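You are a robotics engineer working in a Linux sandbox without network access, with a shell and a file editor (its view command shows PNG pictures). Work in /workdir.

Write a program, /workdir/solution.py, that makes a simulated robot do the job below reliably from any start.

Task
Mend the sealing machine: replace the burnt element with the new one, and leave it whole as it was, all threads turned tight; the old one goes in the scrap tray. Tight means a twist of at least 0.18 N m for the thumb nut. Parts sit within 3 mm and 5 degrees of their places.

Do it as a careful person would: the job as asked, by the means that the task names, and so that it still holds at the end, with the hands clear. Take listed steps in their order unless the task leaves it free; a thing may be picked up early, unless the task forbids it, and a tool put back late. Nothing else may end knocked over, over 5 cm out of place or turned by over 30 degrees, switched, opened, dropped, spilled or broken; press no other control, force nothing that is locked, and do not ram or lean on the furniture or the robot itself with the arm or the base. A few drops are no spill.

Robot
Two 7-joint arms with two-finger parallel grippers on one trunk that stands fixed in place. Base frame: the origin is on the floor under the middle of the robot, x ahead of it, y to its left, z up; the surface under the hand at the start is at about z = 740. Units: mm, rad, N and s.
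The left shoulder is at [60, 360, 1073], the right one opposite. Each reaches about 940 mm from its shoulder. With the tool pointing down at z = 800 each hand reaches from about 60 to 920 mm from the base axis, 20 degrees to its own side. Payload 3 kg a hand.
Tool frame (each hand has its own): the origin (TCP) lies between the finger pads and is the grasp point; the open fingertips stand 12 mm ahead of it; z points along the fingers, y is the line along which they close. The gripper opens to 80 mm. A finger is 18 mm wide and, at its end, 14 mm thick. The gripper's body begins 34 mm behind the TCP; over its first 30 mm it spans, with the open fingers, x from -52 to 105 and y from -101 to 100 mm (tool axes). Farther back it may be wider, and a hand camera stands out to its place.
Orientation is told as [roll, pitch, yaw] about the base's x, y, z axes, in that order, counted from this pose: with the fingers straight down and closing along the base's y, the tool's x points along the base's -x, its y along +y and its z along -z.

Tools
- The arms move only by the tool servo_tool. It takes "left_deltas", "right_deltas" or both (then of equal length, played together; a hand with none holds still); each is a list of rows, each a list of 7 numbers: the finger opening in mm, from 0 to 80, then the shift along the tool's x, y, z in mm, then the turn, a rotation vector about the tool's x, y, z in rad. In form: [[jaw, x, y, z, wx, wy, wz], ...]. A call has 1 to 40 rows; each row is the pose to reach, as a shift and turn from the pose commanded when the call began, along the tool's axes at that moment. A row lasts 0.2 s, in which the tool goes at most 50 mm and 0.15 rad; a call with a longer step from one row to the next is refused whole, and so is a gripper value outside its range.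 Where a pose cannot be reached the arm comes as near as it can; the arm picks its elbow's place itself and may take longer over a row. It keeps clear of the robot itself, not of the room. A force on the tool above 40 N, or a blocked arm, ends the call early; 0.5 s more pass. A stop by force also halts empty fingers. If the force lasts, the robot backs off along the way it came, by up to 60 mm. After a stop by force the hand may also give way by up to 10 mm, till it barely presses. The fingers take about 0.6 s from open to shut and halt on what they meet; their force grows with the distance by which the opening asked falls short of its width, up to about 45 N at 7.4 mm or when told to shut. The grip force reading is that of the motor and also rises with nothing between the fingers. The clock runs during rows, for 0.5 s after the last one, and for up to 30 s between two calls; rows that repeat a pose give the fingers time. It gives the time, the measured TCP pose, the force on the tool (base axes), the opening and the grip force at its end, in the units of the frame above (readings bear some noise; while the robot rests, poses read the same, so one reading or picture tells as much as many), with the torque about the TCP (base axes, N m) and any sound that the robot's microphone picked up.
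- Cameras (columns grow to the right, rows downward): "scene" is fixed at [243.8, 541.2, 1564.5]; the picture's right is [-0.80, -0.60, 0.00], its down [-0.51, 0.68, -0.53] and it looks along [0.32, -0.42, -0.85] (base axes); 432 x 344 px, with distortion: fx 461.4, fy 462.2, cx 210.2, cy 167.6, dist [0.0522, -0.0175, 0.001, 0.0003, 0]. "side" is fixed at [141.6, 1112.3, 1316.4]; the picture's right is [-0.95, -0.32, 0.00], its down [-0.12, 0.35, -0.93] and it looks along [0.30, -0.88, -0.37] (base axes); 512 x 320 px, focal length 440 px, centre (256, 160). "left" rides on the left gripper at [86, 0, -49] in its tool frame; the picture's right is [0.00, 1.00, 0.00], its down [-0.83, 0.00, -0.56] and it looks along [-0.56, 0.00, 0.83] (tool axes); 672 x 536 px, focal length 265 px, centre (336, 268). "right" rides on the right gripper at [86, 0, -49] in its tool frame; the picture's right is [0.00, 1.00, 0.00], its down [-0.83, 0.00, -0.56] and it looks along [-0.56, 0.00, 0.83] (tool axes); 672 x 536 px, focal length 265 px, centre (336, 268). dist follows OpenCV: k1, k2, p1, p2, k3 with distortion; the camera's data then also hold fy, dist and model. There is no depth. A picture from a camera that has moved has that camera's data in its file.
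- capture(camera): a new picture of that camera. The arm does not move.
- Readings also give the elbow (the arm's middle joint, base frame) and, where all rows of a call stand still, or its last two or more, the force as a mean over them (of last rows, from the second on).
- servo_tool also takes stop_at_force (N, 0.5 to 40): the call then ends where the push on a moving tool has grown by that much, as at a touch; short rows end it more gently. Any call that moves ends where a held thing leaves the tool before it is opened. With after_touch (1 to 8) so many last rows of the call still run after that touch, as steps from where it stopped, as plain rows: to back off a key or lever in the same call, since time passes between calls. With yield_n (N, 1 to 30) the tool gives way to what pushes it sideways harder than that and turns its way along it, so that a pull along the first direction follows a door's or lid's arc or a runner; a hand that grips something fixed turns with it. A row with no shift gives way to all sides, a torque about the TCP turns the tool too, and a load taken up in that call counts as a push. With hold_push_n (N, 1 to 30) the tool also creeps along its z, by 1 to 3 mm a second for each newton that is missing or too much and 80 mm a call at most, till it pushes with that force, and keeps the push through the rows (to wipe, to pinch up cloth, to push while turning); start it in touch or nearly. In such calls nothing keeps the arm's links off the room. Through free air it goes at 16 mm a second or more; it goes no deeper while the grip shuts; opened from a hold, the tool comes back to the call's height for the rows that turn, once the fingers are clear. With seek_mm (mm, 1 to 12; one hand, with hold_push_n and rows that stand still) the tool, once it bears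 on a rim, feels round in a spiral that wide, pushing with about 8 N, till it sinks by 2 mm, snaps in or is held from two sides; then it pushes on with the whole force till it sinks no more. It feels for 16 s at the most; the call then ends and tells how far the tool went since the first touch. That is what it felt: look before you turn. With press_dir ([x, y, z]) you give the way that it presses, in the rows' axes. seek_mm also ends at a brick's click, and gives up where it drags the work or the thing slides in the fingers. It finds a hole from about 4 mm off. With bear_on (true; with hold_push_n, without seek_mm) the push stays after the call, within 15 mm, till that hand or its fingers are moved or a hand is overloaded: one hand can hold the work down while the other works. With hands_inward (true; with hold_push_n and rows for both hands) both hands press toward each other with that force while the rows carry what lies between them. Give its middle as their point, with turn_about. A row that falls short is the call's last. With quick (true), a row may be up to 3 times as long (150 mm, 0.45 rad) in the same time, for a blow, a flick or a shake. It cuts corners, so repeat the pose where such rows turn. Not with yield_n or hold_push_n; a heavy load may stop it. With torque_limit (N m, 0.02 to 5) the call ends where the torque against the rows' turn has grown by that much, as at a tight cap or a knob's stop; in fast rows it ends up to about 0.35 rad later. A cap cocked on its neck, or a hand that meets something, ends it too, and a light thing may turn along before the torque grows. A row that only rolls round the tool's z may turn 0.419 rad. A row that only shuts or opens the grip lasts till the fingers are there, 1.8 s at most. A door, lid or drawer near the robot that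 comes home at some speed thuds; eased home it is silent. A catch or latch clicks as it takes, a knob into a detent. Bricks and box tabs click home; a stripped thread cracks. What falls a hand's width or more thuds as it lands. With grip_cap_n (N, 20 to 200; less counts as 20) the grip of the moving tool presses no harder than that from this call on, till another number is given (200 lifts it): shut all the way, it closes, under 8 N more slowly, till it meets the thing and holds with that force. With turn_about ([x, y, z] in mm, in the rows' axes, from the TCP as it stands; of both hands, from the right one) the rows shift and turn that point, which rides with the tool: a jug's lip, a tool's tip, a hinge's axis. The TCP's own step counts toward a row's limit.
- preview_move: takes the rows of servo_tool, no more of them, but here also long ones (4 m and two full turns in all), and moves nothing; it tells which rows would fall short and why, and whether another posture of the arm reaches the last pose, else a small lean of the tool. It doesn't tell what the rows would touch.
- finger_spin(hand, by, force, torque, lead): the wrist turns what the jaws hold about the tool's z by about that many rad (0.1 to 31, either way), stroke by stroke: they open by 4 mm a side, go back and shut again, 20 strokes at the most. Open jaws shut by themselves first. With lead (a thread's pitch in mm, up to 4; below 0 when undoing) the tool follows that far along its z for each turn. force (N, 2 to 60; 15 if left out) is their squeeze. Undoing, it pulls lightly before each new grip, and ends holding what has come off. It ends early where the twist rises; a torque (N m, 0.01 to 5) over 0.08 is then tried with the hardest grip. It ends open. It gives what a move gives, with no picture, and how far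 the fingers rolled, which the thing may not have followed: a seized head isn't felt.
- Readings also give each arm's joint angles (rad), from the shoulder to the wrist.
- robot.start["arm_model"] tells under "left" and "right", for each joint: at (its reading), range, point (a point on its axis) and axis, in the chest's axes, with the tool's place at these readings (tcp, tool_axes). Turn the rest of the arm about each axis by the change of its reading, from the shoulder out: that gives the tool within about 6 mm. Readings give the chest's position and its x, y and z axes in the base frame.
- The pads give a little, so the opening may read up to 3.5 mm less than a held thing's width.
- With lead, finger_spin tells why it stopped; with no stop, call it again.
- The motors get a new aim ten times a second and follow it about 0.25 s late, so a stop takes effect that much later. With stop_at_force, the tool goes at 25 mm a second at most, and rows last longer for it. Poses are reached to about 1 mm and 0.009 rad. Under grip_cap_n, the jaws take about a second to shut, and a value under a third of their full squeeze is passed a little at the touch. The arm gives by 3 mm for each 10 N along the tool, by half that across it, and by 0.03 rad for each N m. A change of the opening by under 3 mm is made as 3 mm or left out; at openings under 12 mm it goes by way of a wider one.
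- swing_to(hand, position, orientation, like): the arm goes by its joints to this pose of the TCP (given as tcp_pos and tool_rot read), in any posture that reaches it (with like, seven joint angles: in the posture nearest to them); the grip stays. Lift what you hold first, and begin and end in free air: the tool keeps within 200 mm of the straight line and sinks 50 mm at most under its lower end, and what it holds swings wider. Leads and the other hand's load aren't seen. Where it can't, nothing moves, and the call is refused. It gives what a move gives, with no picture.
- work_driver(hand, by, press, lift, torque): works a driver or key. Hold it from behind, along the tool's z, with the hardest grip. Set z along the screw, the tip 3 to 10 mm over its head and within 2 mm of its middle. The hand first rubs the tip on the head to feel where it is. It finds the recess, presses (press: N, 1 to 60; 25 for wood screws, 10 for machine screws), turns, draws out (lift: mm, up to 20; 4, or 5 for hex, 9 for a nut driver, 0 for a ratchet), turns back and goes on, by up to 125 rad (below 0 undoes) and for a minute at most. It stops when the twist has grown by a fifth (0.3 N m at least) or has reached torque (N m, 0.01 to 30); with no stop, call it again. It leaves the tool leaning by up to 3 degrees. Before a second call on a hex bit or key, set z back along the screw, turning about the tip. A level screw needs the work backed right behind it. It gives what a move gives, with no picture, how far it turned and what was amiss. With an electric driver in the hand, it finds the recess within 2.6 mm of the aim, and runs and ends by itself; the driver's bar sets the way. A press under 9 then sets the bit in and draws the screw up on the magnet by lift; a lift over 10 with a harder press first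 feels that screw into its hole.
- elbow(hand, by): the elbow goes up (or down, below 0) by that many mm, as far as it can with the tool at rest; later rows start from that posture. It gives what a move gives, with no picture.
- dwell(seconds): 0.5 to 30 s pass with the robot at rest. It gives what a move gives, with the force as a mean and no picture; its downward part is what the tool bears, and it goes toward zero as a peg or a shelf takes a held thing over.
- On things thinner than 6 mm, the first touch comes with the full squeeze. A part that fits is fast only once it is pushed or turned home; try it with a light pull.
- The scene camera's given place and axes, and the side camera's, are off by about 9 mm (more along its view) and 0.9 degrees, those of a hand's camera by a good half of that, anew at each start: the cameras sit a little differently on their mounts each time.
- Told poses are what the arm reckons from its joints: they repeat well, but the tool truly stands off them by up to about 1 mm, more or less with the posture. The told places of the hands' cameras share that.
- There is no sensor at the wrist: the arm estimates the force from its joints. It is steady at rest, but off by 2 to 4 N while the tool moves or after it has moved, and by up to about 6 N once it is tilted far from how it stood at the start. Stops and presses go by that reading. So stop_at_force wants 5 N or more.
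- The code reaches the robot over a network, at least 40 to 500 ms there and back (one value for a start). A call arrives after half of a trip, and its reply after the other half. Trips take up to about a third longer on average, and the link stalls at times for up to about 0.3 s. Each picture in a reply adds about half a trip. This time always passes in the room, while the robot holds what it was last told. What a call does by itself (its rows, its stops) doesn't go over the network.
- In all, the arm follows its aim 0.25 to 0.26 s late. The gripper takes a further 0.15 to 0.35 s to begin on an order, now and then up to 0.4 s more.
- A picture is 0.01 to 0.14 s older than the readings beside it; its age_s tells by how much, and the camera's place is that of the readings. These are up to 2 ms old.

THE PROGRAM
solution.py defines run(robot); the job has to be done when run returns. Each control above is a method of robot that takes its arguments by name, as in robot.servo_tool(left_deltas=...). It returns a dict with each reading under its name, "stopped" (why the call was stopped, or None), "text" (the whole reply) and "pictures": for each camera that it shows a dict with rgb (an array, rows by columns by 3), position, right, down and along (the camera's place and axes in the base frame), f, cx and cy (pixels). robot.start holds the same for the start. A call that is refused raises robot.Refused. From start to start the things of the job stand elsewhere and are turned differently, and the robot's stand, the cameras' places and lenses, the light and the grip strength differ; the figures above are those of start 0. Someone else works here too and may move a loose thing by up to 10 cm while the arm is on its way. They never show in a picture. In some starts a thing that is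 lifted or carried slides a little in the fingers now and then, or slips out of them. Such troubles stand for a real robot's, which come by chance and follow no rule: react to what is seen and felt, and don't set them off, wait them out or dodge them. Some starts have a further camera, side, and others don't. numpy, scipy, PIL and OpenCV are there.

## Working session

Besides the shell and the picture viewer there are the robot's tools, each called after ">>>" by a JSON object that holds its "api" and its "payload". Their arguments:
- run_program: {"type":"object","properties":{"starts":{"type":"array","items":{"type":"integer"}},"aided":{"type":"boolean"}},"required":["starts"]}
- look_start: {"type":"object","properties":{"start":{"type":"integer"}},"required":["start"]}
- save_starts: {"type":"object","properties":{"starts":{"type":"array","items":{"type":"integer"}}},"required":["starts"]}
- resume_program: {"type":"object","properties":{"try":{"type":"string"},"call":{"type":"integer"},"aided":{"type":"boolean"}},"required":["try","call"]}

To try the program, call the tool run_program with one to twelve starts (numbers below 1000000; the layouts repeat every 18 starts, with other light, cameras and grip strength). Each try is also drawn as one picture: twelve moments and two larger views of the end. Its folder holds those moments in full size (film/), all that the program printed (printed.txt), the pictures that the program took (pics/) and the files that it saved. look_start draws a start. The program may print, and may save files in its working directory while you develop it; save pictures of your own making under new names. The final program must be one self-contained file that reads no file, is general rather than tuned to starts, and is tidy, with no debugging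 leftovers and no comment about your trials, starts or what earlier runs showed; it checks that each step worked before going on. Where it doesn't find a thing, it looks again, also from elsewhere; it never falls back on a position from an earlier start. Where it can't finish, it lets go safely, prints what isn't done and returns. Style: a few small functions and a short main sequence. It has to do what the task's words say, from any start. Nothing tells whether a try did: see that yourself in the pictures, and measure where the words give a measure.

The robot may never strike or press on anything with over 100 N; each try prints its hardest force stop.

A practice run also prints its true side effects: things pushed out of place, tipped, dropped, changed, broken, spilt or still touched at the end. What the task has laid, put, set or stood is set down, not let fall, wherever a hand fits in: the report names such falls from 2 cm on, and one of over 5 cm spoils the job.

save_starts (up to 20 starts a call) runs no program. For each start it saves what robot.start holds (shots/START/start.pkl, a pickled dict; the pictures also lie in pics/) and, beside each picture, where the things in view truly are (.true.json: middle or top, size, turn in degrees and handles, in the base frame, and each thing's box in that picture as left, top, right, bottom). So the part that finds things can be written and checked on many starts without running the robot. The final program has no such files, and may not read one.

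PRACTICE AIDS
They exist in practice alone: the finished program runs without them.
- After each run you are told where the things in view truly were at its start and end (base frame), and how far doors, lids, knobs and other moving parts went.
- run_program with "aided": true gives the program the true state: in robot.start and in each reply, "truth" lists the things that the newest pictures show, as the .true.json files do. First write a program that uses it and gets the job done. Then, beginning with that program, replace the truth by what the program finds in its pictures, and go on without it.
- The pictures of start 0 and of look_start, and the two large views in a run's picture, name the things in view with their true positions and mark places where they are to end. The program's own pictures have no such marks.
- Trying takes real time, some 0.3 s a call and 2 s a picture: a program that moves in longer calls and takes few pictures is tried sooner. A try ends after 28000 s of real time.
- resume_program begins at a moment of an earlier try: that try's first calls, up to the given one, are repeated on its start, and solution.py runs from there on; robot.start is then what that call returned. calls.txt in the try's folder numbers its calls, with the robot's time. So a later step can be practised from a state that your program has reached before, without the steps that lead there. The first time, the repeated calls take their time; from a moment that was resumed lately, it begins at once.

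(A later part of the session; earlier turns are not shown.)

>>> {"api": "run_program", "payload": {"starts": [166,167,168,169,170,171,172,173,174,175,176,177]}}

```text
start 166: the program ran to its end; ended at 1489 s after 595 calls; force stops 0; side effects: none; picture: runs/066_start166/film.png
truly, at the start (base frame, mm): sealing machine middle [648.0, 54.0, 795.0], turned -133.0 degrees; new element middle [671.0, 373.0, 760.0], turned -21.0 degrees; tape cover middle [666.0, 65.0, 804.0], turned -133.0 degrees; clamp frame middle [666.0, 65.0, 805.0], turned -133.0 degrees; press arm middle [657.0, 55.0, 834.0], turned -133.0 degrees; thumb nut middle [746.0, 150.0, 809.0], turned -133.0 degrees; thumb nut middle [587.0, -21.0, 809.0], turned -133.0 degrees; burnt element middle [666.0, 65.0, 802.0], turned -133.0 degrees; scrap tray top [650.0, -236.0, 744.0], turned 78.0 degrees; scrap tray middle [650.0, -236.0, 752.0], turned -102.0 degrees; spares rest middle [671.0, 373.0, 748.0], turned -111.0 degrees
truly, at the end (base frame, mm): sealing machine middle [648.0, 54.0, 795.0], turned -133.0 degrees; new element middle [667.0, 64.0, 802.0], turned -133.0 degrees; tape cover middle [667.0, 64.0, 804.0], turned -133.0 degrees; clamp frame middle [668.0, 65.0, 805.0], turned -133.0 degrees; press arm middle [658.0, 55.0, 834.0], turned -133.0 degrees; thumb nut middle [746.0, 150.0, 809.0], turned -6.0 degrees; thumb nut middle [586.0, -21.0, 808.0], turned -133.0 degrees; burnt element middle [648.0, -237.0, 748.0], turned 168.0 degrees; scrap tray top [650.0, -236.0, 744.0], turned 78.0 degrees

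start 167: the program ran to its end; ended at 1929 s after 682 calls; force stops 0; side effects: none; picture: runs/066_start167/film.png
truly, at the start (base frame, mm): sealing machine middle [416.0, 94.0, 795.0], turned -98.0 degrees; new element middle [379.0, 352.0, 760.0], turned -20.0 degrees; tape cover middle [424.0, 113.0, 804.0], turned -98.0 degrees; clamp frame middle [424.0, 113.0, 805.0], turned -98.0 degrees; press arm middle [423.0, 100.0, 834.0], turned -98.0 degrees; thumb nut middle [440.0, 229.0, 809.0], turned -98.0 degrees; thumb nut middle [408.0, -3.0, 809.0], turned -98.0 degrees; burnt element middle [424.0, 113.0, 802.0], turned -98.0 degrees; scrap tray top [450.0, -226.0, 744.0], turned 67.0 degrees; leaflet middle [723.0, 23.0, 873.0], turned -85.0 degrees; scrap tray middle [450.0, -226.0, 752.0], turned -113.0 degrees; spares rest middle [379.0, 352.0, 748.0], turned -110.0 degrees
truly, at the end (base frame, mm): sealing machine middle [415.0, 94.0, 795.0], turned -98.0 degrees; new element middle [424.0, 113.0, 802.0], turned 82.0 degrees; tape cover middle [424.0, 113.0, 804.0], turned -99.0 degrees; clamp frame middle [425.0, 114.0, 805.0], turned -98.0 degrees; press arm middle [422.0, 100.0, 834.0], turned -98.0 degrees; thumb nut middle [441.0, 229.0, 809.0], turned -36.0 degrees; thumb nut middle [407.0, -2.0, 808.0], turned -44.0 degrees; burnt element middle [450.0, -227.0, 748.0], turned 157.0 degrees; scrap tray top [450.0, -226.0, 744.0], turned 67.0 degrees; spares rest middle [379.0, 352.0, 748.0], turned -110.0 degrees; scrap tray middle [450.0, -226.0, 752.0], turned -113.0 degrees
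Trying again: the tape cover is not where it was.
Trying again: the tape cover is not where it was.

start 168: the program ran to its end; ended at 1761 s after 602 calls; force stops 0; side effects: none; picture: runs/066_start168/film.png
truly, at the start (base frame, mm): sealing machine middle [585.0, -12.0, 795.0], turned -109.0 degrees; new element middle [599.0, 243.0, 760.0], turned -8.0 degrees; tape cover middle [597.0, 4.0, 804.0], turned -109.0 degrees; clamp frame middle [597.0, 4.0, 805.0], turned -109.0 degrees; press arm middle [593.0, -8.0, 834.0], turned -109.0 degrees; thumb nut middle [636.0, 115.0, 809.0], turned -109.0 degrees; thumb nut middle [558.0, -106.0, 809.0], turned -109.0 degrees; burnt element middle [597.0, 4.0, 802.0], turned -109.0 degrees; scrap tray top [552.0, -324.0, 744.0], turned 104.0 degrees; scrap tray middle [552.0, -324.0, 752.0], turned -76.0 degrees; spares rest middle [599.0, 243.0, 748.0], turned -98.0 degrees; tea towel middle [724.0, 519.0, 763.0], its own corners [[787.0, 621.0, 774.0], [672.0, 603.0, 741.0], [717.0, 472.0, 798.0], [821.0, 456.0, 745.0]], 26% lying open; leaflet middle [845.0, -84.0, 873.0], turned -85.0 degrees
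truly, at the end (base frame, mm): sealing machine middle [585.0, -12.0, 795.0], turned -109.0 degrees; new element middle [598.0, 4.0, 802.0], turned 71.0 degrees; tape cover middle [599.0, 4.0, 804.0], turned -109.0 degrees; clamp frame middle [598.0, 4.0, 805.0], turned -109.0 degrees; press arm middle [593.0, -7.0, 834.0], turned -109.0 degrees; thumb nut middle [636.0, 115.0, 809.0], turned 14.0 degrees; thumb nut middle [559.0, -106.0, 808.0], turned -116.0 degrees; burnt element middle [552.0, -324.0, 748.0], turned -166.0 degrees; scrap tray top [552.0, -324.0, 744.0], turned 104.0 degrees; scrap tray middle [552.0, -324.0, 752.0], turned -76.0 degrees; spares rest middle [599.0, 243.0, 748.0], turned -98.0 degrees

start 169: the program ran to its end; ended at 1708 s after 572 calls; force stops 0; side effects: none; picture: runs/066_start169/film.png
truly, at the start (base frame, mm): sealing machine middle [548.0, 14.0, 795.0], turned -115.0 degrees; new element middle [541.0, 327.0, 760.0], turned -4.0 degrees; tape cover middle [562.0, 30.0, 804.0], turned -115.0 degrees; clamp frame middle [562.0, 30.0, 805.0], turned -115.0 degrees; press arm middle [557.0, 18.0, 834.0], turned -115.0 degrees; thumb nut middle [612.0, 136.0, 809.0], turned -115.0 degrees; thumb nut middle [513.0, -76.0, 809.0], turned -115.0 degrees; burnt element middle [562.0, 30.0, 802.0], turned -115.0 degrees; scrap tray top [512.0, -224.0, 744.0], turned 89.0 degrees; spares rest middle [541.0, 327.0, 748.0], turned -94.0 degrees; leaflet middle [806.0, 80.0, 873.0], turned -88.0 degrees; scrap tray middle [512.0, -224.0, 752.0], turned -91.0 degrees
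truly, at the end (base frame, mm): sealing machine middle [548.0, 14.0, 795.0], turned -115.0 degrees; new element middle [562.0, 30.0, 802.0], turned -115.0 degrees; tape cover middle [561.0, 29.0, 804.0], turned -115.0 degrees; clamp frame middle [562.0, 29.0, 805.0], turned -115.0 degrees; press arm middle [557.0, 17.0, 834.0], turned -115.0 degrees; thumb nut middle [611.0, 136.0, 809.0], turned 29.0 degrees; thumb nut middle [512.0, -76.0, 808.0], turned -63.0 degrees; burnt element middle [523.0, -226.0, 748.0], turned 179.0 degrees; scrap tray top [512.0, -224.0, 744.0], turned 89.0 degrees; spares rest middle [541.0, 327.0, 748.0], turned -94.0 degrees; scrap tray middle [512.0, -224.0, 752.0], turned -91.0 degrees

start 170: the program ran to its end; ended at 1468 s after 576 calls; force stops 0; side effects: none; picture: runs/066_start170/film.png
truly, at the start (base frame, mm): sealing machine middle [471.0, 30.0, 795.0], turned -122.0 degrees; new element middle [564.0, 287.0, 760.0], turned 7.0 degrees; tape cover middle [486.0, 44.0, 804.0], turned -122.0 degrees; clamp frame middle [486.0, 44.0, 805.0], turned -122.0 degrees; press arm middle [479.0, 33.0, 834.0], turned -122.0 degrees; thumb nut middle [548.0, 143.0, 809.0], turned -122.0 degrees; thumb nut middle [424.0, -55.0, 809.0], turned -122.0 degrees; burnt element middle [486.0, 44.0, 802.0], turned -122.0 degrees; scrap tray top [511.0, -275.0, 744.0], turned 60.0 degrees; scrap tray middle [511.0, -275.0, 752.0], turned -120.0 degrees; spares rest middle [564.0, 287.0, 748.0], turned -83.0 degrees; leaflet middle [825.0, 89.0, 873.0], turned -91.0 degrees
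truly, at the end (base frame, mm): sealing machine middle [470.0, 31.0, 795.0], turned -122.0 degrees; new element middle [486.0, 45.0, 802.0], turned -122.0 degrees; tape cover middle [486.0, 44.0, 804.0], turned -122.0 degrees; clamp frame middle [486.0, 44.0, 805.0], turned -122.0 degrees; press arm middle [478.0, 33.0, 834.0], turned -122.0 degrees; thumb nut middle [547.0, 144.0, 809.0], turned 7.0 degrees; thumb nut middle [424.0, -55.0, 808.0], turned -133.0 degrees; burnt element middle [510.0, -275.0, 748.0], turned 150.0 degrees; scrap tray top [511.0, -275.0, 744.0], turned 60.0 degrees; scrap tray middle [511.0, -275.0, 752.0], turned -120.0 degrees; spares rest middle [564.0, 287.0, 748.0], turned -83.0 degrees

start 171: the program ran to its end; ended at 1084 s after 322 calls; force stops 0; side effects: none; picture: runs/066_start171/film.png
truly, at the start (base frame, mm): sealing machine middle [354.0, 21.0, 795.0], turned -90.0 degrees; new element middle [391.0, 347.0, 760.0], turned -17.0 degrees; tape cover middle [360.0, 41.0, 804.0], turned -90.0 degrees; clamp frame middle [360.0, 41.0, 805.0], turned -90.0 degrees; press arm middle [360.0, 28.0, 834.0], turned -90.0 degrees; thumb nut middle [360.0, 158.0, 809.0], turned -90.0 degrees; thumb nut middle [360.0, -76.0, 809.0], turned -90.0 degrees; burnt element middle [360.0, 41.0, 802.0], turned -90.0 degrees; scrap tray top [440.0, -237.0, 744.0], turned 95.0 degrees; leaflet middle [738.0, 32.0, 873.0], turned -79.0 degrees; scrap tray middle [440.0, -237.0, 752.0], turned -85.0 degrees; spares rest middle [391.0, 347.0, 748.0], turned -107.0 degrees
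truly, at the end (base frame, mm): sealing machine middle [354.0, 20.0, 795.0], turned -91.0 degrees; new element middle [391.0, 347.0, 760.0], turned -17.0 degrees; tape cover middle [361.0, 40.0, 804.0], turned -90.0 degrees; clamp frame middle [361.0, 41.0, 806.0], turned -91.0 degrees; press arm middle [586.0, -376.0, 763.0], turned -163.0 degrees; thumb nut middle [361.0, 157.0, 809.0], turned -90.0 degrees; thumb nut middle [445.0, 126.0, 753.0], turned 97.0 degrees; burnt element middle [361.0, 40.0, 802.0], turned -91.0 degrees; scrap tray top [440.0, -237.0, 744.0], turned 95.0 degrees; spares rest middle [391.0, 347.0, 748.0], turned -107.0 degrees; scrap tray middle [440.0, -237.0, 752.0], turned -85.0 degrees
Trying again: a part slipped out of the right hand.
Trying again: the fingers cannot get at the thumb nut.
Trying again: the fingers cannot get at the thumb nut.
Trying again: the fingers cannot get at the thumb nut.
Trying again: the fingers cannot get at the thumb nut.
Trying again: the fingers cannot get at the thumb nut.
Trying again: the fingers cannot get at the thumb nut.
Trying again: the fingers cannot get at the thumb nut.
Trying again: the fingers cannot get at the thumb nut.
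Trying again: the fingers cannot get at the thumb nut.
Trying again: the fingers cannot get at the thumb nut.
Trying again: the fingers cannot get at the thumb nut.
Trying again: the fingers cannot get at the thumb nut.
Stopped: the fingers cannot get at the thumb nut. Not done: park the thumb nut, park the thumb nut, park the clamp frame, park the tape cover, scrap the burnt element, refit the new element, refit the tape cover, clamp the clamp frame, refit the thumb nut, refit the thumb nut, tighten the thumb nut, tighten the thumb nut, refit the press arm.

start 172: the program ran to its end; ended at 1741 s after 626 calls; force stops 0; side effects: none; picture: runs/066_start172/film.png
truly, at the start (base frame, mm): sealing machine middle [664.0, 32.0, 795.0], turned -102.0 degrees; new element middle [522.0, 291.0, 760.0], turned -25.0 degrees; tape cover middle [674.0, 51.0, 804.0], turned -102.0 degrees; clamp frame middle [674.0, 51.0, 805.0], turned -102.0 degrees; press arm middle [672.0, 38.0, 834.0], turned -102.0 degrees; thumb nut middle [698.0, 165.0, 809.0], turned -102.0 degrees; thumb nut middle [651.0, -64.0, 809.0], turned -102.0 degrees; burnt element middle [674.0, 51.0, 802.0], turned -102.0 degrees; scrap tray top [583.0, -292.0, 744.0], turned 107.0 degrees; spares rest middle [522.0, 291.0, 748.0], turned -115.0 degrees; scrap tray middle [583.0, -292.0, 752.0], turned -73.0 degrees; leaflet middle [874.0, 84.0, 873.0], turned -88.0 degrees
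truly, at the end (base frame, mm): sealing machine middle [665.0, 33.0, 795.0], turned -101.0 degrees; new element middle [675.0, 51.0, 802.0], turned -101.0 degrees; tape cover middle [676.0, 52.0, 804.0], turned -102.0 degrees; clamp frame middle [676.0, 52.0, 805.0], turned -101.0 degrees; press arm middle [672.0, 39.0, 834.0], turned -101.0 degrees; thumb nut middle [698.0, 166.0, 809.0], turned -26.0 degrees; thumb nut middle [651.0, -63.0, 808.0], turned -108.0 degrees; burnt element middle [585.0, -300.0, 748.0], turned -163.0 degrees; scrap tray top [584.0, -299.0, 744.0], turned 107.0 degrees; spares rest middle [522.0, 291.0, 748.0], turned -115.0 degrees; scrap tray middle [584.0, -299.0, 752.0], turned -73.0 degrees
Trying again: a part slipped out of the right hand.
Trying again: the fingers cannot get at the burnt element.

start 173: the program ran to its end; ended at 1747 s after 575 calls; force stops 0; side effects: none; picture: runs/066_start173/film.png
truly, at the start (base frame, mm): sealing machine middle [478.0, 46.0, 795.0], turned -101.0 degrees; new element middle [500.0, 321.0, 760.0], turned 10.0 degrees; tape cover middle [488.0, 65.0, 804.0], turned -101.0 degrees; clamp frame middle [488.0, 65.0, 805.0], turned -101.0 degrees; press arm middle [485.0, 52.0, 834.0], turned -101.0 degrees; thumb nut middle [509.0, 180.0, 809.0], turned -101.0 degrees; thumb nut middle [466.0, -50.0, 809.0], turned -101.0 degrees; burnt element middle [488.0, 65.0, 802.0], turned -101.0 degrees; scrap tray top [515.0, -300.0, 744.0], turned 72.0 degrees; scrap tray middle [515.0, -300.0, 752.0], turned -108.0 degrees; spares rest middle [500.0, 321.0, 748.0], turned -80.0 degrees; leaflet middle [834.0, -22.0, 873.0], turned -90.0 degrees
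truly, at the end (base frame, mm): sealing machine middle [478.0, 46.0, 795.0], turned -101.0 degrees; new element middle [488.0, 65.0, 802.0], turned -101.0 degrees; tape cover middle [488.0, 64.0, 804.0], turned -101.0 degrees; clamp frame middle [488.0, 65.0, 805.0], turned -101.0 degrees; press arm middle [485.0, 52.0, 834.0], turned -101.0 degrees; thumb nut middle [510.0, 180.0, 809.0], turned 26.0 degrees; thumb nut middle [465.0, -50.0, 808.0], turned -106.0 degrees; burnt element middle [514.0, -300.0, 748.0], turned 162.0 degrees; scrap tray top [515.0, -300.0, 744.0], turned 72.0 degrees; spares rest middle [500.0, 321.0, 748.0], turned -80.0 degrees; scrap tray middle [515.0, -300.0, 752.0], turned -108.0 degrees

start 174: the program ran to its end; ended at 1771 s after 673 calls; force stops 0; side effects: none; picture: runs/066_start174/film.png
truly, at the start (base frame, mm): sealing machine middle [574.0, 4.0, 795.0], turned -113.0 degrees; new element middle [599.0, 348.0, 760.0], turned 14.0 degrees; tape cover middle [588.0, 20.0, 804.0], turned -113.0 degrees; clamp frame middle [588.0, 20.0, 805.0], turned -113.0 degrees; press arm middle [583.0, 8.0, 834.0], turned -113.0 degrees; thumb nut middle [633.0, 128.0, 809.0], turned -113.0 degrees; thumb nut middle [543.0, -88.0, 809.0], turned -113.0 degrees; burnt element middle [588.0, 20.0, 802.0], turned -113.0 degrees; scrap tray top [595.0, -250.0, 744.0], turned 89.0 degrees; scrap tray middle [595.0, -250.0, 752.0], turned -91.0 degrees; spares rest middle [599.0, 348.0, 748.0], turned -76.0 degrees
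truly, at the end (base frame, mm): sealing machine middle [574.0, 4.0, 795.0], turned -112.0 degrees; new element middle [588.0, 20.0, 802.0], turned -112.0 degrees; tape cover middle [587.0, 20.0, 804.0], turned -112.0 degrees; clamp frame middle [588.0, 19.0, 805.0], turned -112.0 degrees; press arm middle [582.0, 9.0, 834.0], turned -112.0 degrees; thumb nut middle [631.0, 129.0, 809.0], turned 5.0 degrees; thumb nut middle [543.0, -88.0, 808.0], turned -63.0 degrees; burnt element middle [594.0, -251.0, 748.0], turned 179.0 degrees; scrap tray top [595.0, -250.0, 744.0], turned 89.0 degrees; spares rest middle [599.0, 348.0, 748.0], turned -76.0 degrees; scrap tray middle [595.0, -250.0, 752.0], turned -91.0 degrees
Trying again: the clamp frame is not where it was.
Trying again: the clamp frame is not where it was.

start 175: the program ran to its end; ended at 1451 s after 579 calls; force stops 0; side effects: none; picture: runs/066_start175/film.png
truly, at the start (base frame, mm): sealing machine middle [542.0, 6.0, 795.0], turned -57.0 degrees; new element middle [555.0, 320.0, 760.0], turned 11.0 degrees; tape cover middle [537.0, 26.0, 804.0], turned -57.0 degrees; clamp frame middle [537.0, 26.0, 805.0], turned -57.0 degrees; press arm middle [544.0, 15.0, 834.0], turned -57.0 degrees; thumb nut middle [473.0, 124.0, 809.0], turned -57.0 degrees; thumb nut middle [600.0, -72.0, 809.0], turned -57.0 degrees; burnt element middle [537.0, 26.0, 802.0], turned -57.0 degrees; scrap tray top [507.0, -225.0, 744.0], turned 90.0 degrees; scrap tray middle [507.0, -225.0, 752.0], turned -90.0 degrees; spares rest middle [555.0, 320.0, 748.0], turned -79.0 degrees; leaflet middle [815.0, 124.0, 873.0], turned -99.0 degrees
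truly, at the end (base frame, mm): sealing machine middle [542.0, 6.0, 795.0], turned -57.0 degrees; new element middle [537.0, 26.0, 802.0], turned -57.0 degrees; tape cover middle [537.0, 27.0, 804.0], turned -57.0 degrees; clamp frame middle [537.0, 27.0, 805.0], turned -57.0 degrees; press arm middle [544.0, 15.0, 834.0], turned -57.0 degrees; thumb nut middle [472.0, 124.0, 809.0], turned 0.0 degrees; thumb nut middle [600.0, -72.0, 808.0], turned -2.0 degrees; burnt element middle [494.0, -226.0, 748.0], turned -179.0 degrees; scrap tray top [507.0, -225.0, 744.0], turned 90.0 degrees; scrap tray middle [507.0, -225.0, 752.0], turned -90.0 degrees; spares rest middle [555.0, 320.0, 748.0], turned -79.0 degrees

start 176: the program ran to its end; ended at 1678 s after 655 calls; force stops 0; side effects: none; picture: runs/066_start176/film.png
truly, at the start (base frame, mm): sealing machine middle [568.0, 13.0, 795.0], turned -87.0 degrees; new element middle [552.0, 357.0, 760.0], turned 15.0 degrees; tape cover middle [573.0, 33.0, 804.0], turned -87.0 degrees; clamp frame middle [573.0, 33.0, 805.0], turned -87.0 degrees; press arm middle [573.0, 20.0, 834.0], turned -87.0 degrees; thumb nut middle [566.0, 150.0, 809.0], turned -87.0 degrees; thumb nut middle [579.0, -83.0, 809.0], turned -87.0 degrees; burnt element middle [573.0, 33.0, 802.0], turned -87.0 degrees; scrap tray top [506.0, -242.0, 744.0], turned 91.0 degrees; scrap tray middle [506.0, -242.0, 752.0], turned -89.0 degrees; leaflet middle [810.0, 47.0, 873.0], turned -102.0 degrees; spares rest middle [552.0, 357.0, 748.0], turned -75.0 degrees
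truly, at the end (base frame, mm): sealing machine middle [568.0, 14.0, 795.0], turned -87.0 degrees; new element middle [573.0, 34.0, 802.0], turned -87.0 degrees; tape cover middle [574.0, 34.0, 804.0], turned -87.0 degrees; clamp frame middle [574.0, 35.0, 805.0], turned -87.0 degrees; press arm middle [574.0, 22.0, 834.0], turned -87.0 degrees; thumb nut middle [567.0, 151.0, 809.0], turned 34.0 degrees; thumb nut middle [579.0, -82.0, 808.0], turned 82.0 degrees; burnt element middle [496.0, -244.0, 748.0], turned -179.0 degrees; scrap tray top [506.0, -242.0, 744.0], turned 91.0 degrees; scrap tray middle [506.0, -242.0, 752.0], turned -89.0 degrees; spares rest middle [552.0, 357.0, 748.0], turned -75.0 degrees
Trying again: the thumb nut is not where it was.
Trying again: the thumb nut is not where it was.

start 177: the program ran to its end; ended at 1738 s after 657 calls; force stops 0; side effects: none; picture: runs/066_start177/film.png
truly, at the start (base frame, mm): sealing machine middle [635.0, 6.0, 795.0], turned -142.0 degrees; new element middle [608.0, 375.0, 760.0], turned 16.0 degrees; tape cover middle [655.0, 14.0, 804.0], turned -142.0 degrees; clamp frame middle [655.0, 14.0, 805.0], turned -142.0 degrees; press arm middle [645.0, 6.0, 834.0], turned -142.0 degrees; thumb nut middle [747.0, 87.0, 809.0], turned -142.0 degrees; thumb nut middle [563.0, -58.0, 809.0], turned -142.0 degrees; burnt element middle [655.0, 14.0, 802.0], turned -142.0 degrees; scrap tray top [638.0, -247.0, 744.0], turned 70.0 degrees; spares rest middle [608.0, 375.0, 748.0], turned -74.0 degrees; scrap tray middle [638.0, -247.0, 752.0], turned -110.0 degrees
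truly, at the end (base frame, mm): sealing machine middle [636.0, 6.0, 795.0], turned -142.0 degrees; new element middle [656.0, 13.0, 802.0], turned -142.0 degrees; tape cover middle [656.0, 14.0, 804.0], turned -142.0 degrees; clamp frame middle [656.0, 13.0, 805.0], turned 38.0 degrees; press arm middle [645.0, 5.0, 834.0], turned -142.0 degrees; thumb nut middle [747.0, 86.0, 809.0], turned -17.0 degrees; thumb nut middle [563.0, -59.0, 808.0], turned -133.0 degrees; burnt element middle [641.0, -248.0, 748.0], turned 160.0 degrees; scrap tray top [638.0, -247.0, 744.0], turned 70.0 degrees; spares rest middle [608.0, 375.0, 748.0], turned -74.0 degrees
Trying again: the clamp frame is not where it was.
Trying again: the clamp frame is not where it was.
```

```bash
cd /workdir; ls runs/066_start171 runs/066_start171/pics | head -150; cat runs/066_start171/calls.txt | cut -c1-160 | sed -n 60,200p
```

```text
runs/066_start171:
calls.txt
film
film.png
pics
printed.txt
solution.py

runs/066_start171/pics:
000_left.json
000_left.png
000_right.json
000_right.png
000_scene.json
000_scene.png
000_side.json
000_side.png
003_left.json
003_left.png
006_left.json
006_left.png
010_left.json
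010_left.png
013_left.json
013_left.png
016_left.json
016_left.png
022_left.json
022_left.png
024_right.json
024_right.png
027_right.json
027_right.png
031_right.json
031_right.png
034_right.json
034_right.png
038_right.json
038_right.png
043_right.json
043_right.png
046_right.json
046_right.png
051_right.json
051_right.png
054_right.json
054_right.png
057_right.json
057_right.png
071_right.json
071_right.png
074_right.json
074_right.png
083_right.json
083_right.png
087_right.json
087_right.png
091_right.json
091_right.png
095_right.json
095_right.png
097_right.json
097_right.png
124_right.json
124_right.png
128_right.json
128_right.png
135_right.json
135_right.png
140_right.json
140_right.png
144_right.json
144_right.png
148_right.json
148_right.png
154_right.json
154_right.png
158_right.json
158_right.png
162_right.json
162_right.png
166_right.json
166_right.png
172_right.json
172_right.png
178_right.json
178_right.png
182_right.json
182_right.png
186_right.json
186_right.png
191_right.json
191_right.png
198_right.json
198_right.png
202_right.json
202_right.png
206_right.json
206_right.png
212_right.json
212_right.png
217_right.json
217_right.png
221_right.json
221_right.png
225_right.json
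225_right.png
231_right.json
231_right.png
236_right.json
236_right.png
240_right.json
240_right.png
244_right.json
244_right.png
249_right.json
249_right.png
253_right.json
253_right.png
257_right.json
257_right.png
261_right.json
261_right.png
266_right.json
266_right.png
270_right.json
270_right.png
274_right.json
274_right.png
278_right.json
278_right.png
284_right.json
284_right.png
289_right.json
289_right.png
293_right.json
293_right.png
297_right.json
297_right.png
303_right.json
303_right.png
308_right.json
308_right.png
312_right.json
312_right.png
316_right.json
316_right.png
322_right.json
322_right.png
327_right.json
60 181.4 s servo_tool
61 182.8 s servo_tool
62 184.6 s servo_tool
63 187.3 s servo_tool
64 188.7 s servo_tool
65 188.8 s capture
66 193.2 s swing_to
67 194.6 s servo_tool
68 194.7 s capture
69 198.1 s swing_to
70 200.2 s servo_tool
71 202.5 s swing_to
72 202.6 s capture
73 209.6 s servo_tool
74 210.8 s servo_tool
75 211.0 s capture
76 214.7 s servo_tool
77 214.8 s capture
78 216.4 s servo_tool
79 218.4 s servo_tool
80 232.2 s servo_tool
81 246.2 s servo_tool
82 260.2 s servo_tool
83 275.3 s servo_tool
84 290.3 s servo_tool
85 305.0 s servo_tool
86 319.0 s servo_tool
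87 325.4 s servo_tool
88 327.3 s servo_tool
89 329.1 s servo_tool
90 330.9 s servo_tool
91 332.1 s servo_tool
92 333.8 s dwell
93 335.8 s servo_tool
94 337.4 s swing_to
95 340.8 s swing_to
96 342.4 s servo_tool
97 342.5 s capture
98 345.0 s swing_to
99 347.0 s servo_tool
100 349.1 s swing_to
101 349.2 s capture
102 351.4 s servo_tool
103 354.0 s servo_tool
104 355.3 s swing_to
105 357.3 s servo_tool
106 358.6 s swing_to
107 358.7 s capture
108 360.9 s servo_tool
109 362.1 s swing_to
110 364.8 s servo_tool
111 366.6 s servo_tool
112 366.7 s capture
113 393.3 s servo_tool
114 396.1 s swing_to
115 396.2 s capture
116 398.6 s swing_to
117 401.7 s servo_tool
118 404.3 s swing_to
119 404.4 s capture
120 407.5 s servo_tool
121 409.0 s swing_to
122 411.6 s servo_tool
123 414.0 s servo_tool
124 414.1 s capture
125 416.7 s servo_tool
126 419.3 s servo_tool
127 422.1 s servo_tool
128 422.2 s capture
129 455.1 s servo_tool
130 458.3 s swing_to
131 458.4 s capture
132 460.8 s swing_to
133 463.8 s servo_tool
134 466.6 s swing_to
135 466.7 s capture
136 469.8 s servo_tool
137 471.6 s swing_to
138 474.3 s servo_tool
139 476.7 s servo_tool
140 477.8 s swing_to
141 477.9 s capture
142 480.4 s servo_tool
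143 481.7 s swing_to
144 484.4 s servo_tool
145 487.2 s servo_tool
146 487.3 s capture
147 512.3 s servo_tool
148 515.5 s swing_to
149 515.6 s capture
150 518.0 s swing_to
151 521.1 s servo_tool
152 523.7 s swing_to
153 523.9 s capture
154 527.0 s servo_tool
155 528.7 s swing_to
156 531.4 s servo_tool
157 533.8 s servo_tool
158 533.9 s capture
159 536.5 s servo_tool
160 539.1 s servo_tool
161 540.2 s swing_to
162 543.1 s servo_tool
163 544.2 s swing_to
164 544.4 s capture
165 568.4 s servo_tool
166 571.6 s swing_to
167 571.8 s capture
168 574.2 s swing_to
169 577.2 s servo_tool
170 580.0 s swing_to
171 580.1 s capture
172 583.2 s servo_tool
173 585.1 s swing_to
174 587.7 s servo_tool
175 590.1 s servo_tool
176 591.2 s swing_to
177 591.4 s capture
178 593.9 s servo_tool
179 595.2 s swing_to
180 597.8 s servo_tool
181 600.6 s servo_tool
182 600.7 s capture
183 628.9 s servo_tool
184 632.1 s swing_to
185 632.2 s capture
186 634.6 s swing_to
187 637.6 s servo_tool
188 639.9 s swing_to
189 640.0 s capture
190 643.1 s servo_tool
191 644.5 s swing_to
192 647.1 s servo_tool
193 649.5 s servo_tool
194 650.6 s swing_to
195 650.8 s capture
196 653.3 s servo_tool
197 654.6 s swing_to
198 657.2 s servo_tool
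199 660.0 s servo_tool
200 660.1 s capture
```

View /workdir/runs/066_start171/film.png

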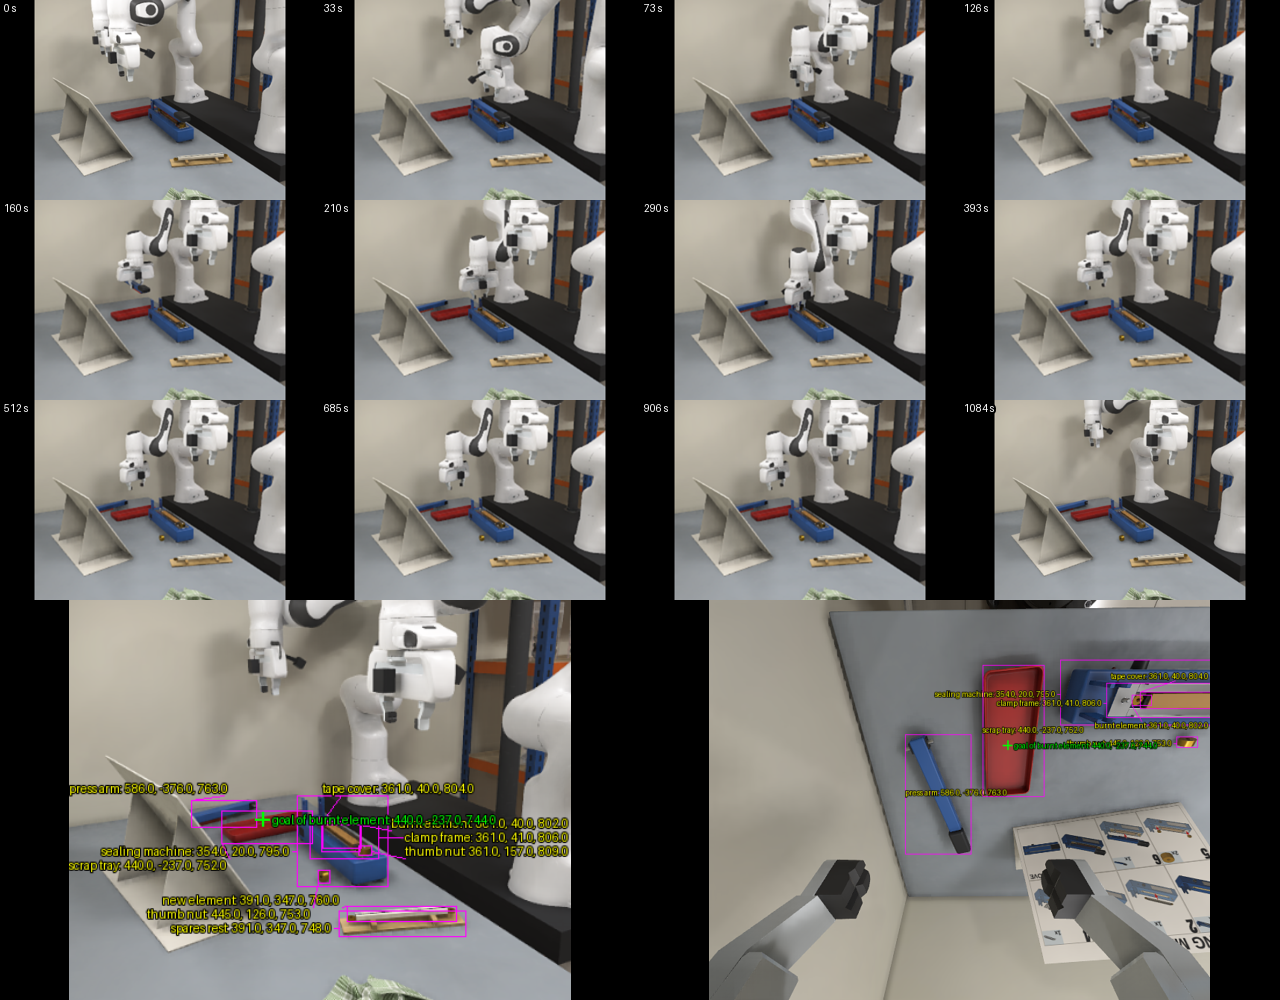

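```bash
cd /workdir; cat src/4_hand.py src/5_table.py
```

```text
# ---------------------------------------------------------------- hands

CARRY, HIGH = 900, 1000
TO_TOOL = np.array([-1, 1, -1, -1, 1, -1])
WRIST = pose(z=230)
STROKE = 1.1


class Hand:
    """One arm with its gripper and camera.

    bracket is the camera's told pose on the hand, mount its true pose against the told one, and
    cast the table's colour in it.
    """

    def __init__(self, robot, name, side):
        self.robot, self.name, self.side = robot, name, side
        self.home, self.front = pose(386, 340 * side, 1110), np.array([430, 25 + 275 * side, CARRY])
        self.jaw, self.mount, self.cast = 80, np.eye(4), np.zeros(2)
        self.read(robot.start)
        self.bracket = inv(self.pose) @ camera_pose(robot.start["pictures"][name])

    def read(self, reply):
        self.pose = pose(*reply[self.name + "_tcp_pos"], *reply[self.name + "_tool_rot"][::-1])
        self.width = reply[self.name + "_width"]
        self.joints = np.array(reply[self.name + "_joint angles"])

    def look(self):
        return View(self.robot.capture(camera=self.name)["pictures"][self.name], self)

    def posture(self, poses):
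        """Distance from the shoulder, the yaw that suits the wrist best, and the turn from that."""
        x, y = poses[..., 0, 3] - 60, poses[..., 1, 3] - 360 * self.side
        easy = np.arctan2(y, x) - self.side * np.pi / 4
        return np.hypot(x, y), easy, wrap(np.arctan2(poses[..., 1, 0], poses[..., 0, 0]) - easy)

    def slack(self, poses):
        """How far, roughly in mm, poses lie within the arm's range."""
        (reach, _, turn), lean = self.posture(poses @ WRIST), norm(poses[..., 2, :2], axis=-1)
        return np.min([240 - np.abs(reach - 540), 5 * (780 - reach),
                       100 * (2.75 - np.abs(turn) - 2 * lean), 25 * (2.4 + self.side * turn)], 0)

    def strain(self, poses):
        """How much too far poses lean toward the shoulder, which stretches the wrist out straight."""
        outward = self.posture(poses)[1] + self.side * np.pi / 4
        lean = poses[..., 0, 2] * np.cos(outward) + poses[..., 1, 2] * np.sin(outward)
        return np.maximum(-0.15 - lean, 0)

    def unwound(self, place):
        """The coordinates of a pose, with the yaw as the wrist has to count it."""
        values, (_, easy, turn) = coords(place), self.posture(place)
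        values[3] = easy + (turn if place is self.pose else np.clip(turn, -2.8, 2.8))
        return values

    def play(self, steps, jaws=None, **options):
        """Go through poses that are counted from the present one. Tells why it stopped, if so."""
        jaws = jaws or [self.jaw] * len(steps)
        shifts = [np.r_[s[:3, 3], Rotation.from_matrix(s[:3, :3]).as_rotvec()] for s in steps]
        options[self.name + "_deltas"] = np.c_[jaws, shifts * TO_TOOL].tolist()
        reply = self.robot.servo_tool(**options)
        self.jaw = jaws[-1]
        self.read(reply)
        if "left the tool" in str(reply["stopped"]):
            self.read(self.robot.dwell(seconds=1))
            raise Trouble(f"a part slipped out of the {self.name} hand")
        return reply["stopped"]

    def path(self, goal, pace):
        """Poses on the straight way to goal, pace mm apart."""
        start, end = self.unwound(self.pose), self.unwound(goal)
        count = int(max(min(37, norm((end - start)[:3]) / pace), norm((end - start)[3:]) / 0.135)) + 1
        return np.array([pose(*values) for values in np.linspace(start, end, count + 1)[1:]])

    def move(self, goal, pace=45, **stops):
        """Go straight to goal, by pace mm a row. Only a move with stops may end short of it."""
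        path = self.path(goal, pace)
        for way in np.array_split(path, len(path) // 39 + 1):
            stopped = self.play(inv(self.pose) @ [*way, way[-1], way[-1]], **stops)
            if not stops and (stopped or norm((self.pose - way[-1])[:3, 3]) > 15):
                raise Trouble(f"the {self.name} hand did not get through")
        if not stops and goal[2, 3] > CARRY - 5 and abs(self.joints[2]) > 0.22:
            self.swing(self.pose)
        return stopped

    def swing(self, goal):
        """Go to goal by the joints and with the elbow upright, if the arm can.

        On straight ways the elbow drifts out sideways, most of all close to the trunk.
        """
        (_, easy, turn), values = self.posture(goal), coords(goal).tolist()
        like = self.joints * [0, 1, 0, 1, 0, 1, 0]
        like[[0, 6]] = np.array([-easy, turn]) * self.side - np.pi / 4
        try:
            self.read(self.robot.swing_to(hand=self.name, position=values[:3],
                                          orientation=values[:2:-1], like=like.tolist()))
        except self.robot.Refused:
            return False
        return True

    def rise(self, by, pace=15, **stops):
        return self.move(pose(z=by) @ self.pose, pace, **stops)

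    def travel(self, goal):
        """Go to a goal in free air. Low ways that are long or turn much lead by the front."""
        if self.pose[2, 3] < CARRY - 15:
            self.rise(CARRY - self.pose[2, 3])
        start, end = self.unwound(self.pose), self.unwound(goal)
        far = norm((end - start)[:2]) > 160 or abs(end[3] - start[3]) > 0.7
        yaws = self.posture(pose(*self.front))[1] + np.array([-2.7, 2.7])
        detour = [pose(*self.front, np.clip(yaw, *yaws), *tilt)
                  for _, _, z, yaw, *tilt in (start, end) if far and z < HIGH]
        for place in *detour, goal:
            if max(self.pose[2, 3], place[2, 3]) < HIGH or not self.swing(place):
                self.move(place)

    def settle(self, goal, span):
        """Correct place and yaw, till points span mm ahead and behind lie as close as they can."""
        for tolerance in np.arange(0.35, 1.3, 0.08):
            x, y, _, yaw = coords(inv(level(self.pose)) @ level(goal))[:4]
            if np.hypot(x, abs(y) + abs(yaw) * span) < tolerance:
                return
            self.move(level(self.pose) @ pose(x, y, 0, yaw) @ inv(level(self.pose)) @ self.pose)

    def feel_in(self):
        """Press down lightly and feel round, till what is held sinks into its place."""
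        self.play([np.eye(4)] * 2, hold_push_n=8, seek_mm=3)

    def wiggle_down(self, depth):
        """Go down slowly while turning a little to and fro."""
        shares = np.r_[np.linspace(0, 1, 37), 1, 1]
        poses = [pose(z=-depth * share) @ self.pose @ pose(yaw=0.018 * np.sin(6 * np.pi * share))
                 for share in shares]
        self.play(inv(self.pose) @ poses, stop_at_force=12)

    def grip(self, opening, squeeze=200):
        self.play([np.eye(4)] * 2, [min(opening, 80)] * 2, grip_cap_n=squeeze)

    def twirl(self, middle, turns, width):
        """Turn a nut anticlockwise, in short strokes to both sides of the pose middle."""
        strokes, sweep = round(abs(turns) * 2 * np.pi / STROKE), np.sign(turns) * STROKE
        stroke = [pose(yaw=-sweep * k / 3) for k in (0, 1, 2, 3, 3, 2, 1, 0)]
        self.grip(width + 8)
        self.move(middle @ pose(yaw=sweep / 2))
        self.settle(middle @ pose(yaw=sweep / 2), 0)
        for done in range(0, strokes, 5):
            count = min(5, strokes - done)
            if self.play(stroke * count, ([width + 8] * 4 + [0] * 4) * count, grip_cap_n=200):
                raise Trouble("the fingers were stopped at the nut")
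            if abs(self.width - width) > 4:
                raise Trouble("the nut is not between the fingers")

    def wrench(self, torque):
        """Give a nut a last short turn and let go. Tells whether the twist rose to torque."""
        reply = self.robot.finger_spin(hand=self.name, by=0.7, force=45, torque=torque, lead=1)
        self.read(reply)
        self.jaw = self.width
        return "twist" in str(reply["stopped"])


# ---------------------------------------------------------------- the table

LOW = TABLE + 60


def table_colour(view):
    a, b, _, seen = view.colours(GRID + [0, 0, TABLE])
    middle = seen & (np.abs(GRID[..., :2] - [600, 0]) < [150, 550]).all(-1)
    return view.hand.cast + [np.median(a[middle]), np.median(b[middle])]


def clearance(blocked, poses, low, high):
    """For each pose, how far a rectangle in its frame keeps from the blocked cells of the GRID."""
    distance = ndimage.distance_transform_edt(~blocked) - ndimage.distance_transform_edt(blocked)
    sides = [np.linspace(low[k], high[k], int((high[k] - low[k]) / 12) + 2) for k in (0, 1)]
    points = poses[:, :2] @ np.array(list(product(*sides, [0], [1]))).T
    cells = (points.transpose(1, 0, 2) - GRID[0, 0, :2, None, None]) / CELL
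    return CELL * ndimage.map_coordinates(distance, cells, order=0).min(1)


class Chart:
    """Where a view shows the table bare, and where it shows something unknown standing.

    What is unknown counts as LOW if the table shows all round it, and else as a wall.
    """

    def __init__(self, view, things):
        a, b, light, seen = view.colours(GRID + [0, 0, TABLE])
        tint = np.hypot(cv2.blur(a, (3, 3)), cv2.blur(b, (3, 3)))
        plain = seen & (tint < 0.08) & (ndimage.gaussian_gradient_magnitude(light, 1) < 0.04)
        areas, _ = ndimage.label(ndimage.binary_opening(plain, iterations=2))
        self.bare = areas == np.bincount(areas[areas > 0]).argmax()
        self.things, self.tried = things, []
        boxes = [(t.pose, [block(*np.c_[t.low - 25, t.high + 25])]) for t in things]
        known = seen & view.hidden((GRID + [0, 0, TABLE]).reshape(-1, 3), boxes).reshape(seen.shape)
        ahead = self.bare & (np.abs(GRID[..., 1] - view.hand.front[1]) < 100)
        self.edge = np.percentile(GRID[ahead if ahead.any() else self.bare][:, 0], 0.5)
        unknown = ~self.bare & ~known & (GRID[..., 0] > self.edge + 20)
        self.unknown = ndimage.binary_opening(unknown, iterations=3)
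        self.walls = self.unknown & ~ndimage.binary_fill_holes(self.bare | known)

    def taller_than(self, height, hand):
        """The cells in which something stands higher than this, leaving out what hand bears."""
        tall = self.walls | self.unknown & (height < LOW)
        for thing in self.things:
            standing = thing.carrier is not hand and not thing.astray
            if standing and thing.pose[2, 3] + thing.high[2] > height:
                tall |= thing.covers(GRID)
        return tall

    def room(self, hand, poses):
        """How much room the wrist, both halves of the gripper and its camera have in these poses."""
        rooms = [hand.slack(poses), clearance(self.walls, poses @ WRIST, (-33, -55), (52, 55))]
        for x, y in ((-33, 52), (-101, 0)), ((-33, 52), (0, 101)), ((-105, -33), (-25, 25)):
            lowest = apply(poses[0], dots((x, y, 35)))[:, 2].min() - 6
            rooms.append(clearance(self.taller_than(lowest, hand), poses @ pose(z=50), *zip(x, y)))
        return np.min(rooms, 0)

    def headroom(self, poses, opening):
        """How far the gripper stays above all else in each of these poses."""
        tops = [thing.relief(GRID) for thing in self.things if not thing.astray]
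        walls = np.where(ndimage.binary_dilation(self.walls, iterations=4), 2 * LOW, TABLE)
        relief = ndimage.grey_dilation(np.max([*tops, walls, LOW * self.unknown], 0), 2)
        points = poses[:, :3, :3] @ underside(opening).T + poses[:, :3, 3:]
        cells = (points[:, :2].transpose(1, 0, 2) - GRID[0, 0, :2, None, None]) / CELL
        return (points[:, 2] - ndimage.map_coordinates(relief, cells, order=0, cval=TABLE)).min(1)

    def lets_through(self, part, poses):
        """Whether the hand can carry part through these poses, high above the known things."""
        return min(self.room(part.hand, poses).min(),
                   clearance(self.unknown, poses @ part.offset, part.low, part.high).min()) > 20

    def free_grip(self, part):
        """A pose and an opening with which the hand gets at part, however that lies."""
        hand, middle, choices = part.hand, pose(z=part.grip[2, 3]), []
        turns = part.turns() if part.symmetry > 1 else [np.eye(4), HALF_TURN]
        for turn, x in product(turns, np.unique(np.linspace(-1, 1, 5) * part.leeway)):
            spot = part.pose @ turn @ pose(x) @ middle
            *place, pitch, roll = coords(spot)
            tilts = np.sign(roll) * np.unique(np.minimum(abs(roll), [0, 0.12, 0.25, 0.4, 0.5, 0.6]))
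            for lean, tilt, lift in product((0, 0.3, -0.3, 0.55, -0.55), tilts, (0, 2, 4, 7)):
                cost = abs(x) / 20 + 8 * abs(lean) + 30 * abs(roll - tilt) + abs(lift - 8 * abs(roll))
                if lift < part.high[2] - part.grip[2, 3] + 9:
                    choices.append((cost, pose(*place, pitch + lean, tilt) @ pose(z=lift)))
        costs, poses = map(np.array, zip(*choices))
        costs += np.abs(hand.posture(poses)[2]) + 20 * hand.strain(poses)
        costs += 1000 * (hand.slack(poses) < -40)
        openings = part.width + np.array([20, 12, 6])
        costs = np.array([costs - opening / 3 + 1000 * (self.headroom(poses, opening) < 0.5)
                          - self.headroom(poses, opening + 10).clip(-2, 0) for opening in openings])
        if costs.min() > 500:
            raise Trouble(f"the fingers cannot get at the {part.name}")
        width, best = np.unravel_index(costs.argmin(), costs.shape)
        return poses[best], openings[width]

    def free_drag(self, part):
        """A pose in which the shut fingers press on part, and a shift that draws it into the open."""
        hand, shifts = part.hand, np.array([pose(*shift) for shift in circle(55, 16)])
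        gain = self.room(hand, shifts @ level(part.pose, TABLE + 14))
        costs, poses = [], []
        for x, yaw, lean in product((0, 0.3, -0.3), np.arange(16) * np.pi / 8, (0, 0.3, 0.55, -0.3)):
            top = apply(part.pose, part.high * [x, 0, 1])
            poses.append(pose(*top, yaw, lean) @ pose(z=12))
            costs.append(10 * abs(x) + 8 * abs(lean))
        poses = np.array(poses)
        costs += 20 * hand.strain(poses) - self.room(hand, poses).clip(None, 25)
        costs += 1000 * ((self.headroom(poses, 0) < 3) | (hand.slack(poses) < -40))
        if costs.min() > 900:
            raise Trouble(f"the fingers cannot get at the {part.name}")
        return poses[costs.argmin()], shifts[gain.argmax()]

    def room_to_turn(self, part, places):
        """How much room the hand has for either somersault of part, from each of these places."""
        hand = part.hand
        return np.array([np.min([self.room(hand, places @ step) - 25 * hand.strain(places @ step)
                                 for step in way[[0, 3, 6, -1]]], 0) for way in part.somersaults()])

    def free_place(self, part):
        """A pose on the bare table at which part can be laid down and picked up again."""
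        hand, taken = part.hand, ~self.bare
        for thing in self.things:
            taken |= thing.covers(GRID) & (thing is not part)
        draws = RANDOM.uniform([250, 120, TABLE, -np.pi], [820, 760, TABLE, np.pi], (15000, 4))
        places = np.array([pose(*draw) for draw in draws * [1, hand.side, 1, 1]])
        grips, holds = places @ part.grip, places @ part.hold()
        on_the_way = grips.copy()
        on_the_way[:, :3, 3] = 0.7 * grips[:, :3, 3] + 0.3 * hand.front + [0, 0, CARRY]
        rooms = [self.room(hand, poses) for poses in (grips, holds, on_the_way, places @ part.stand)]
        outline = part.low, part.high + [0, 60 * (part.lying == ON_SIDE), 0]
        room = np.min([*rooms, clearance(taken, places, *outline) - 10], 0)
        way = norm(places[:, :2, 3] - hand.front[:2], axis=1)
        turn = np.abs(hand.posture(places)[2]) + norm((places - part.pose)[:, :2, 0], axis=1)
        again = sum(norm((places - place)[:, :2, 3], axis=1) < 50 for place in self.tried)
        cost = 0.04 * way + 2 * turn + 200 * hand.strain(holds) + 10 * again
        cost -= 0.15 * rooms[0].clip(None, 100)
        cost -= 0.4 * clearance(GRID[..., 0] < self.edge, places, *outline).clip(None, 60)
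        if part.lying == ON_BACK:
            cost -= 3 * self.room_to_turn(part, places).max(0).clip(None, 15)
        if room.max() < -8:
            part.tilt *= 0.8  # A hand that leans less needs less room.
            raise Trouble(f"there is no room for the {part.name}")
        self.tried.append(places[np.argmax(room.clip(None, 28) + 4 * room.clip(None, 0) - cost)])
        return self.tried[-1]
```

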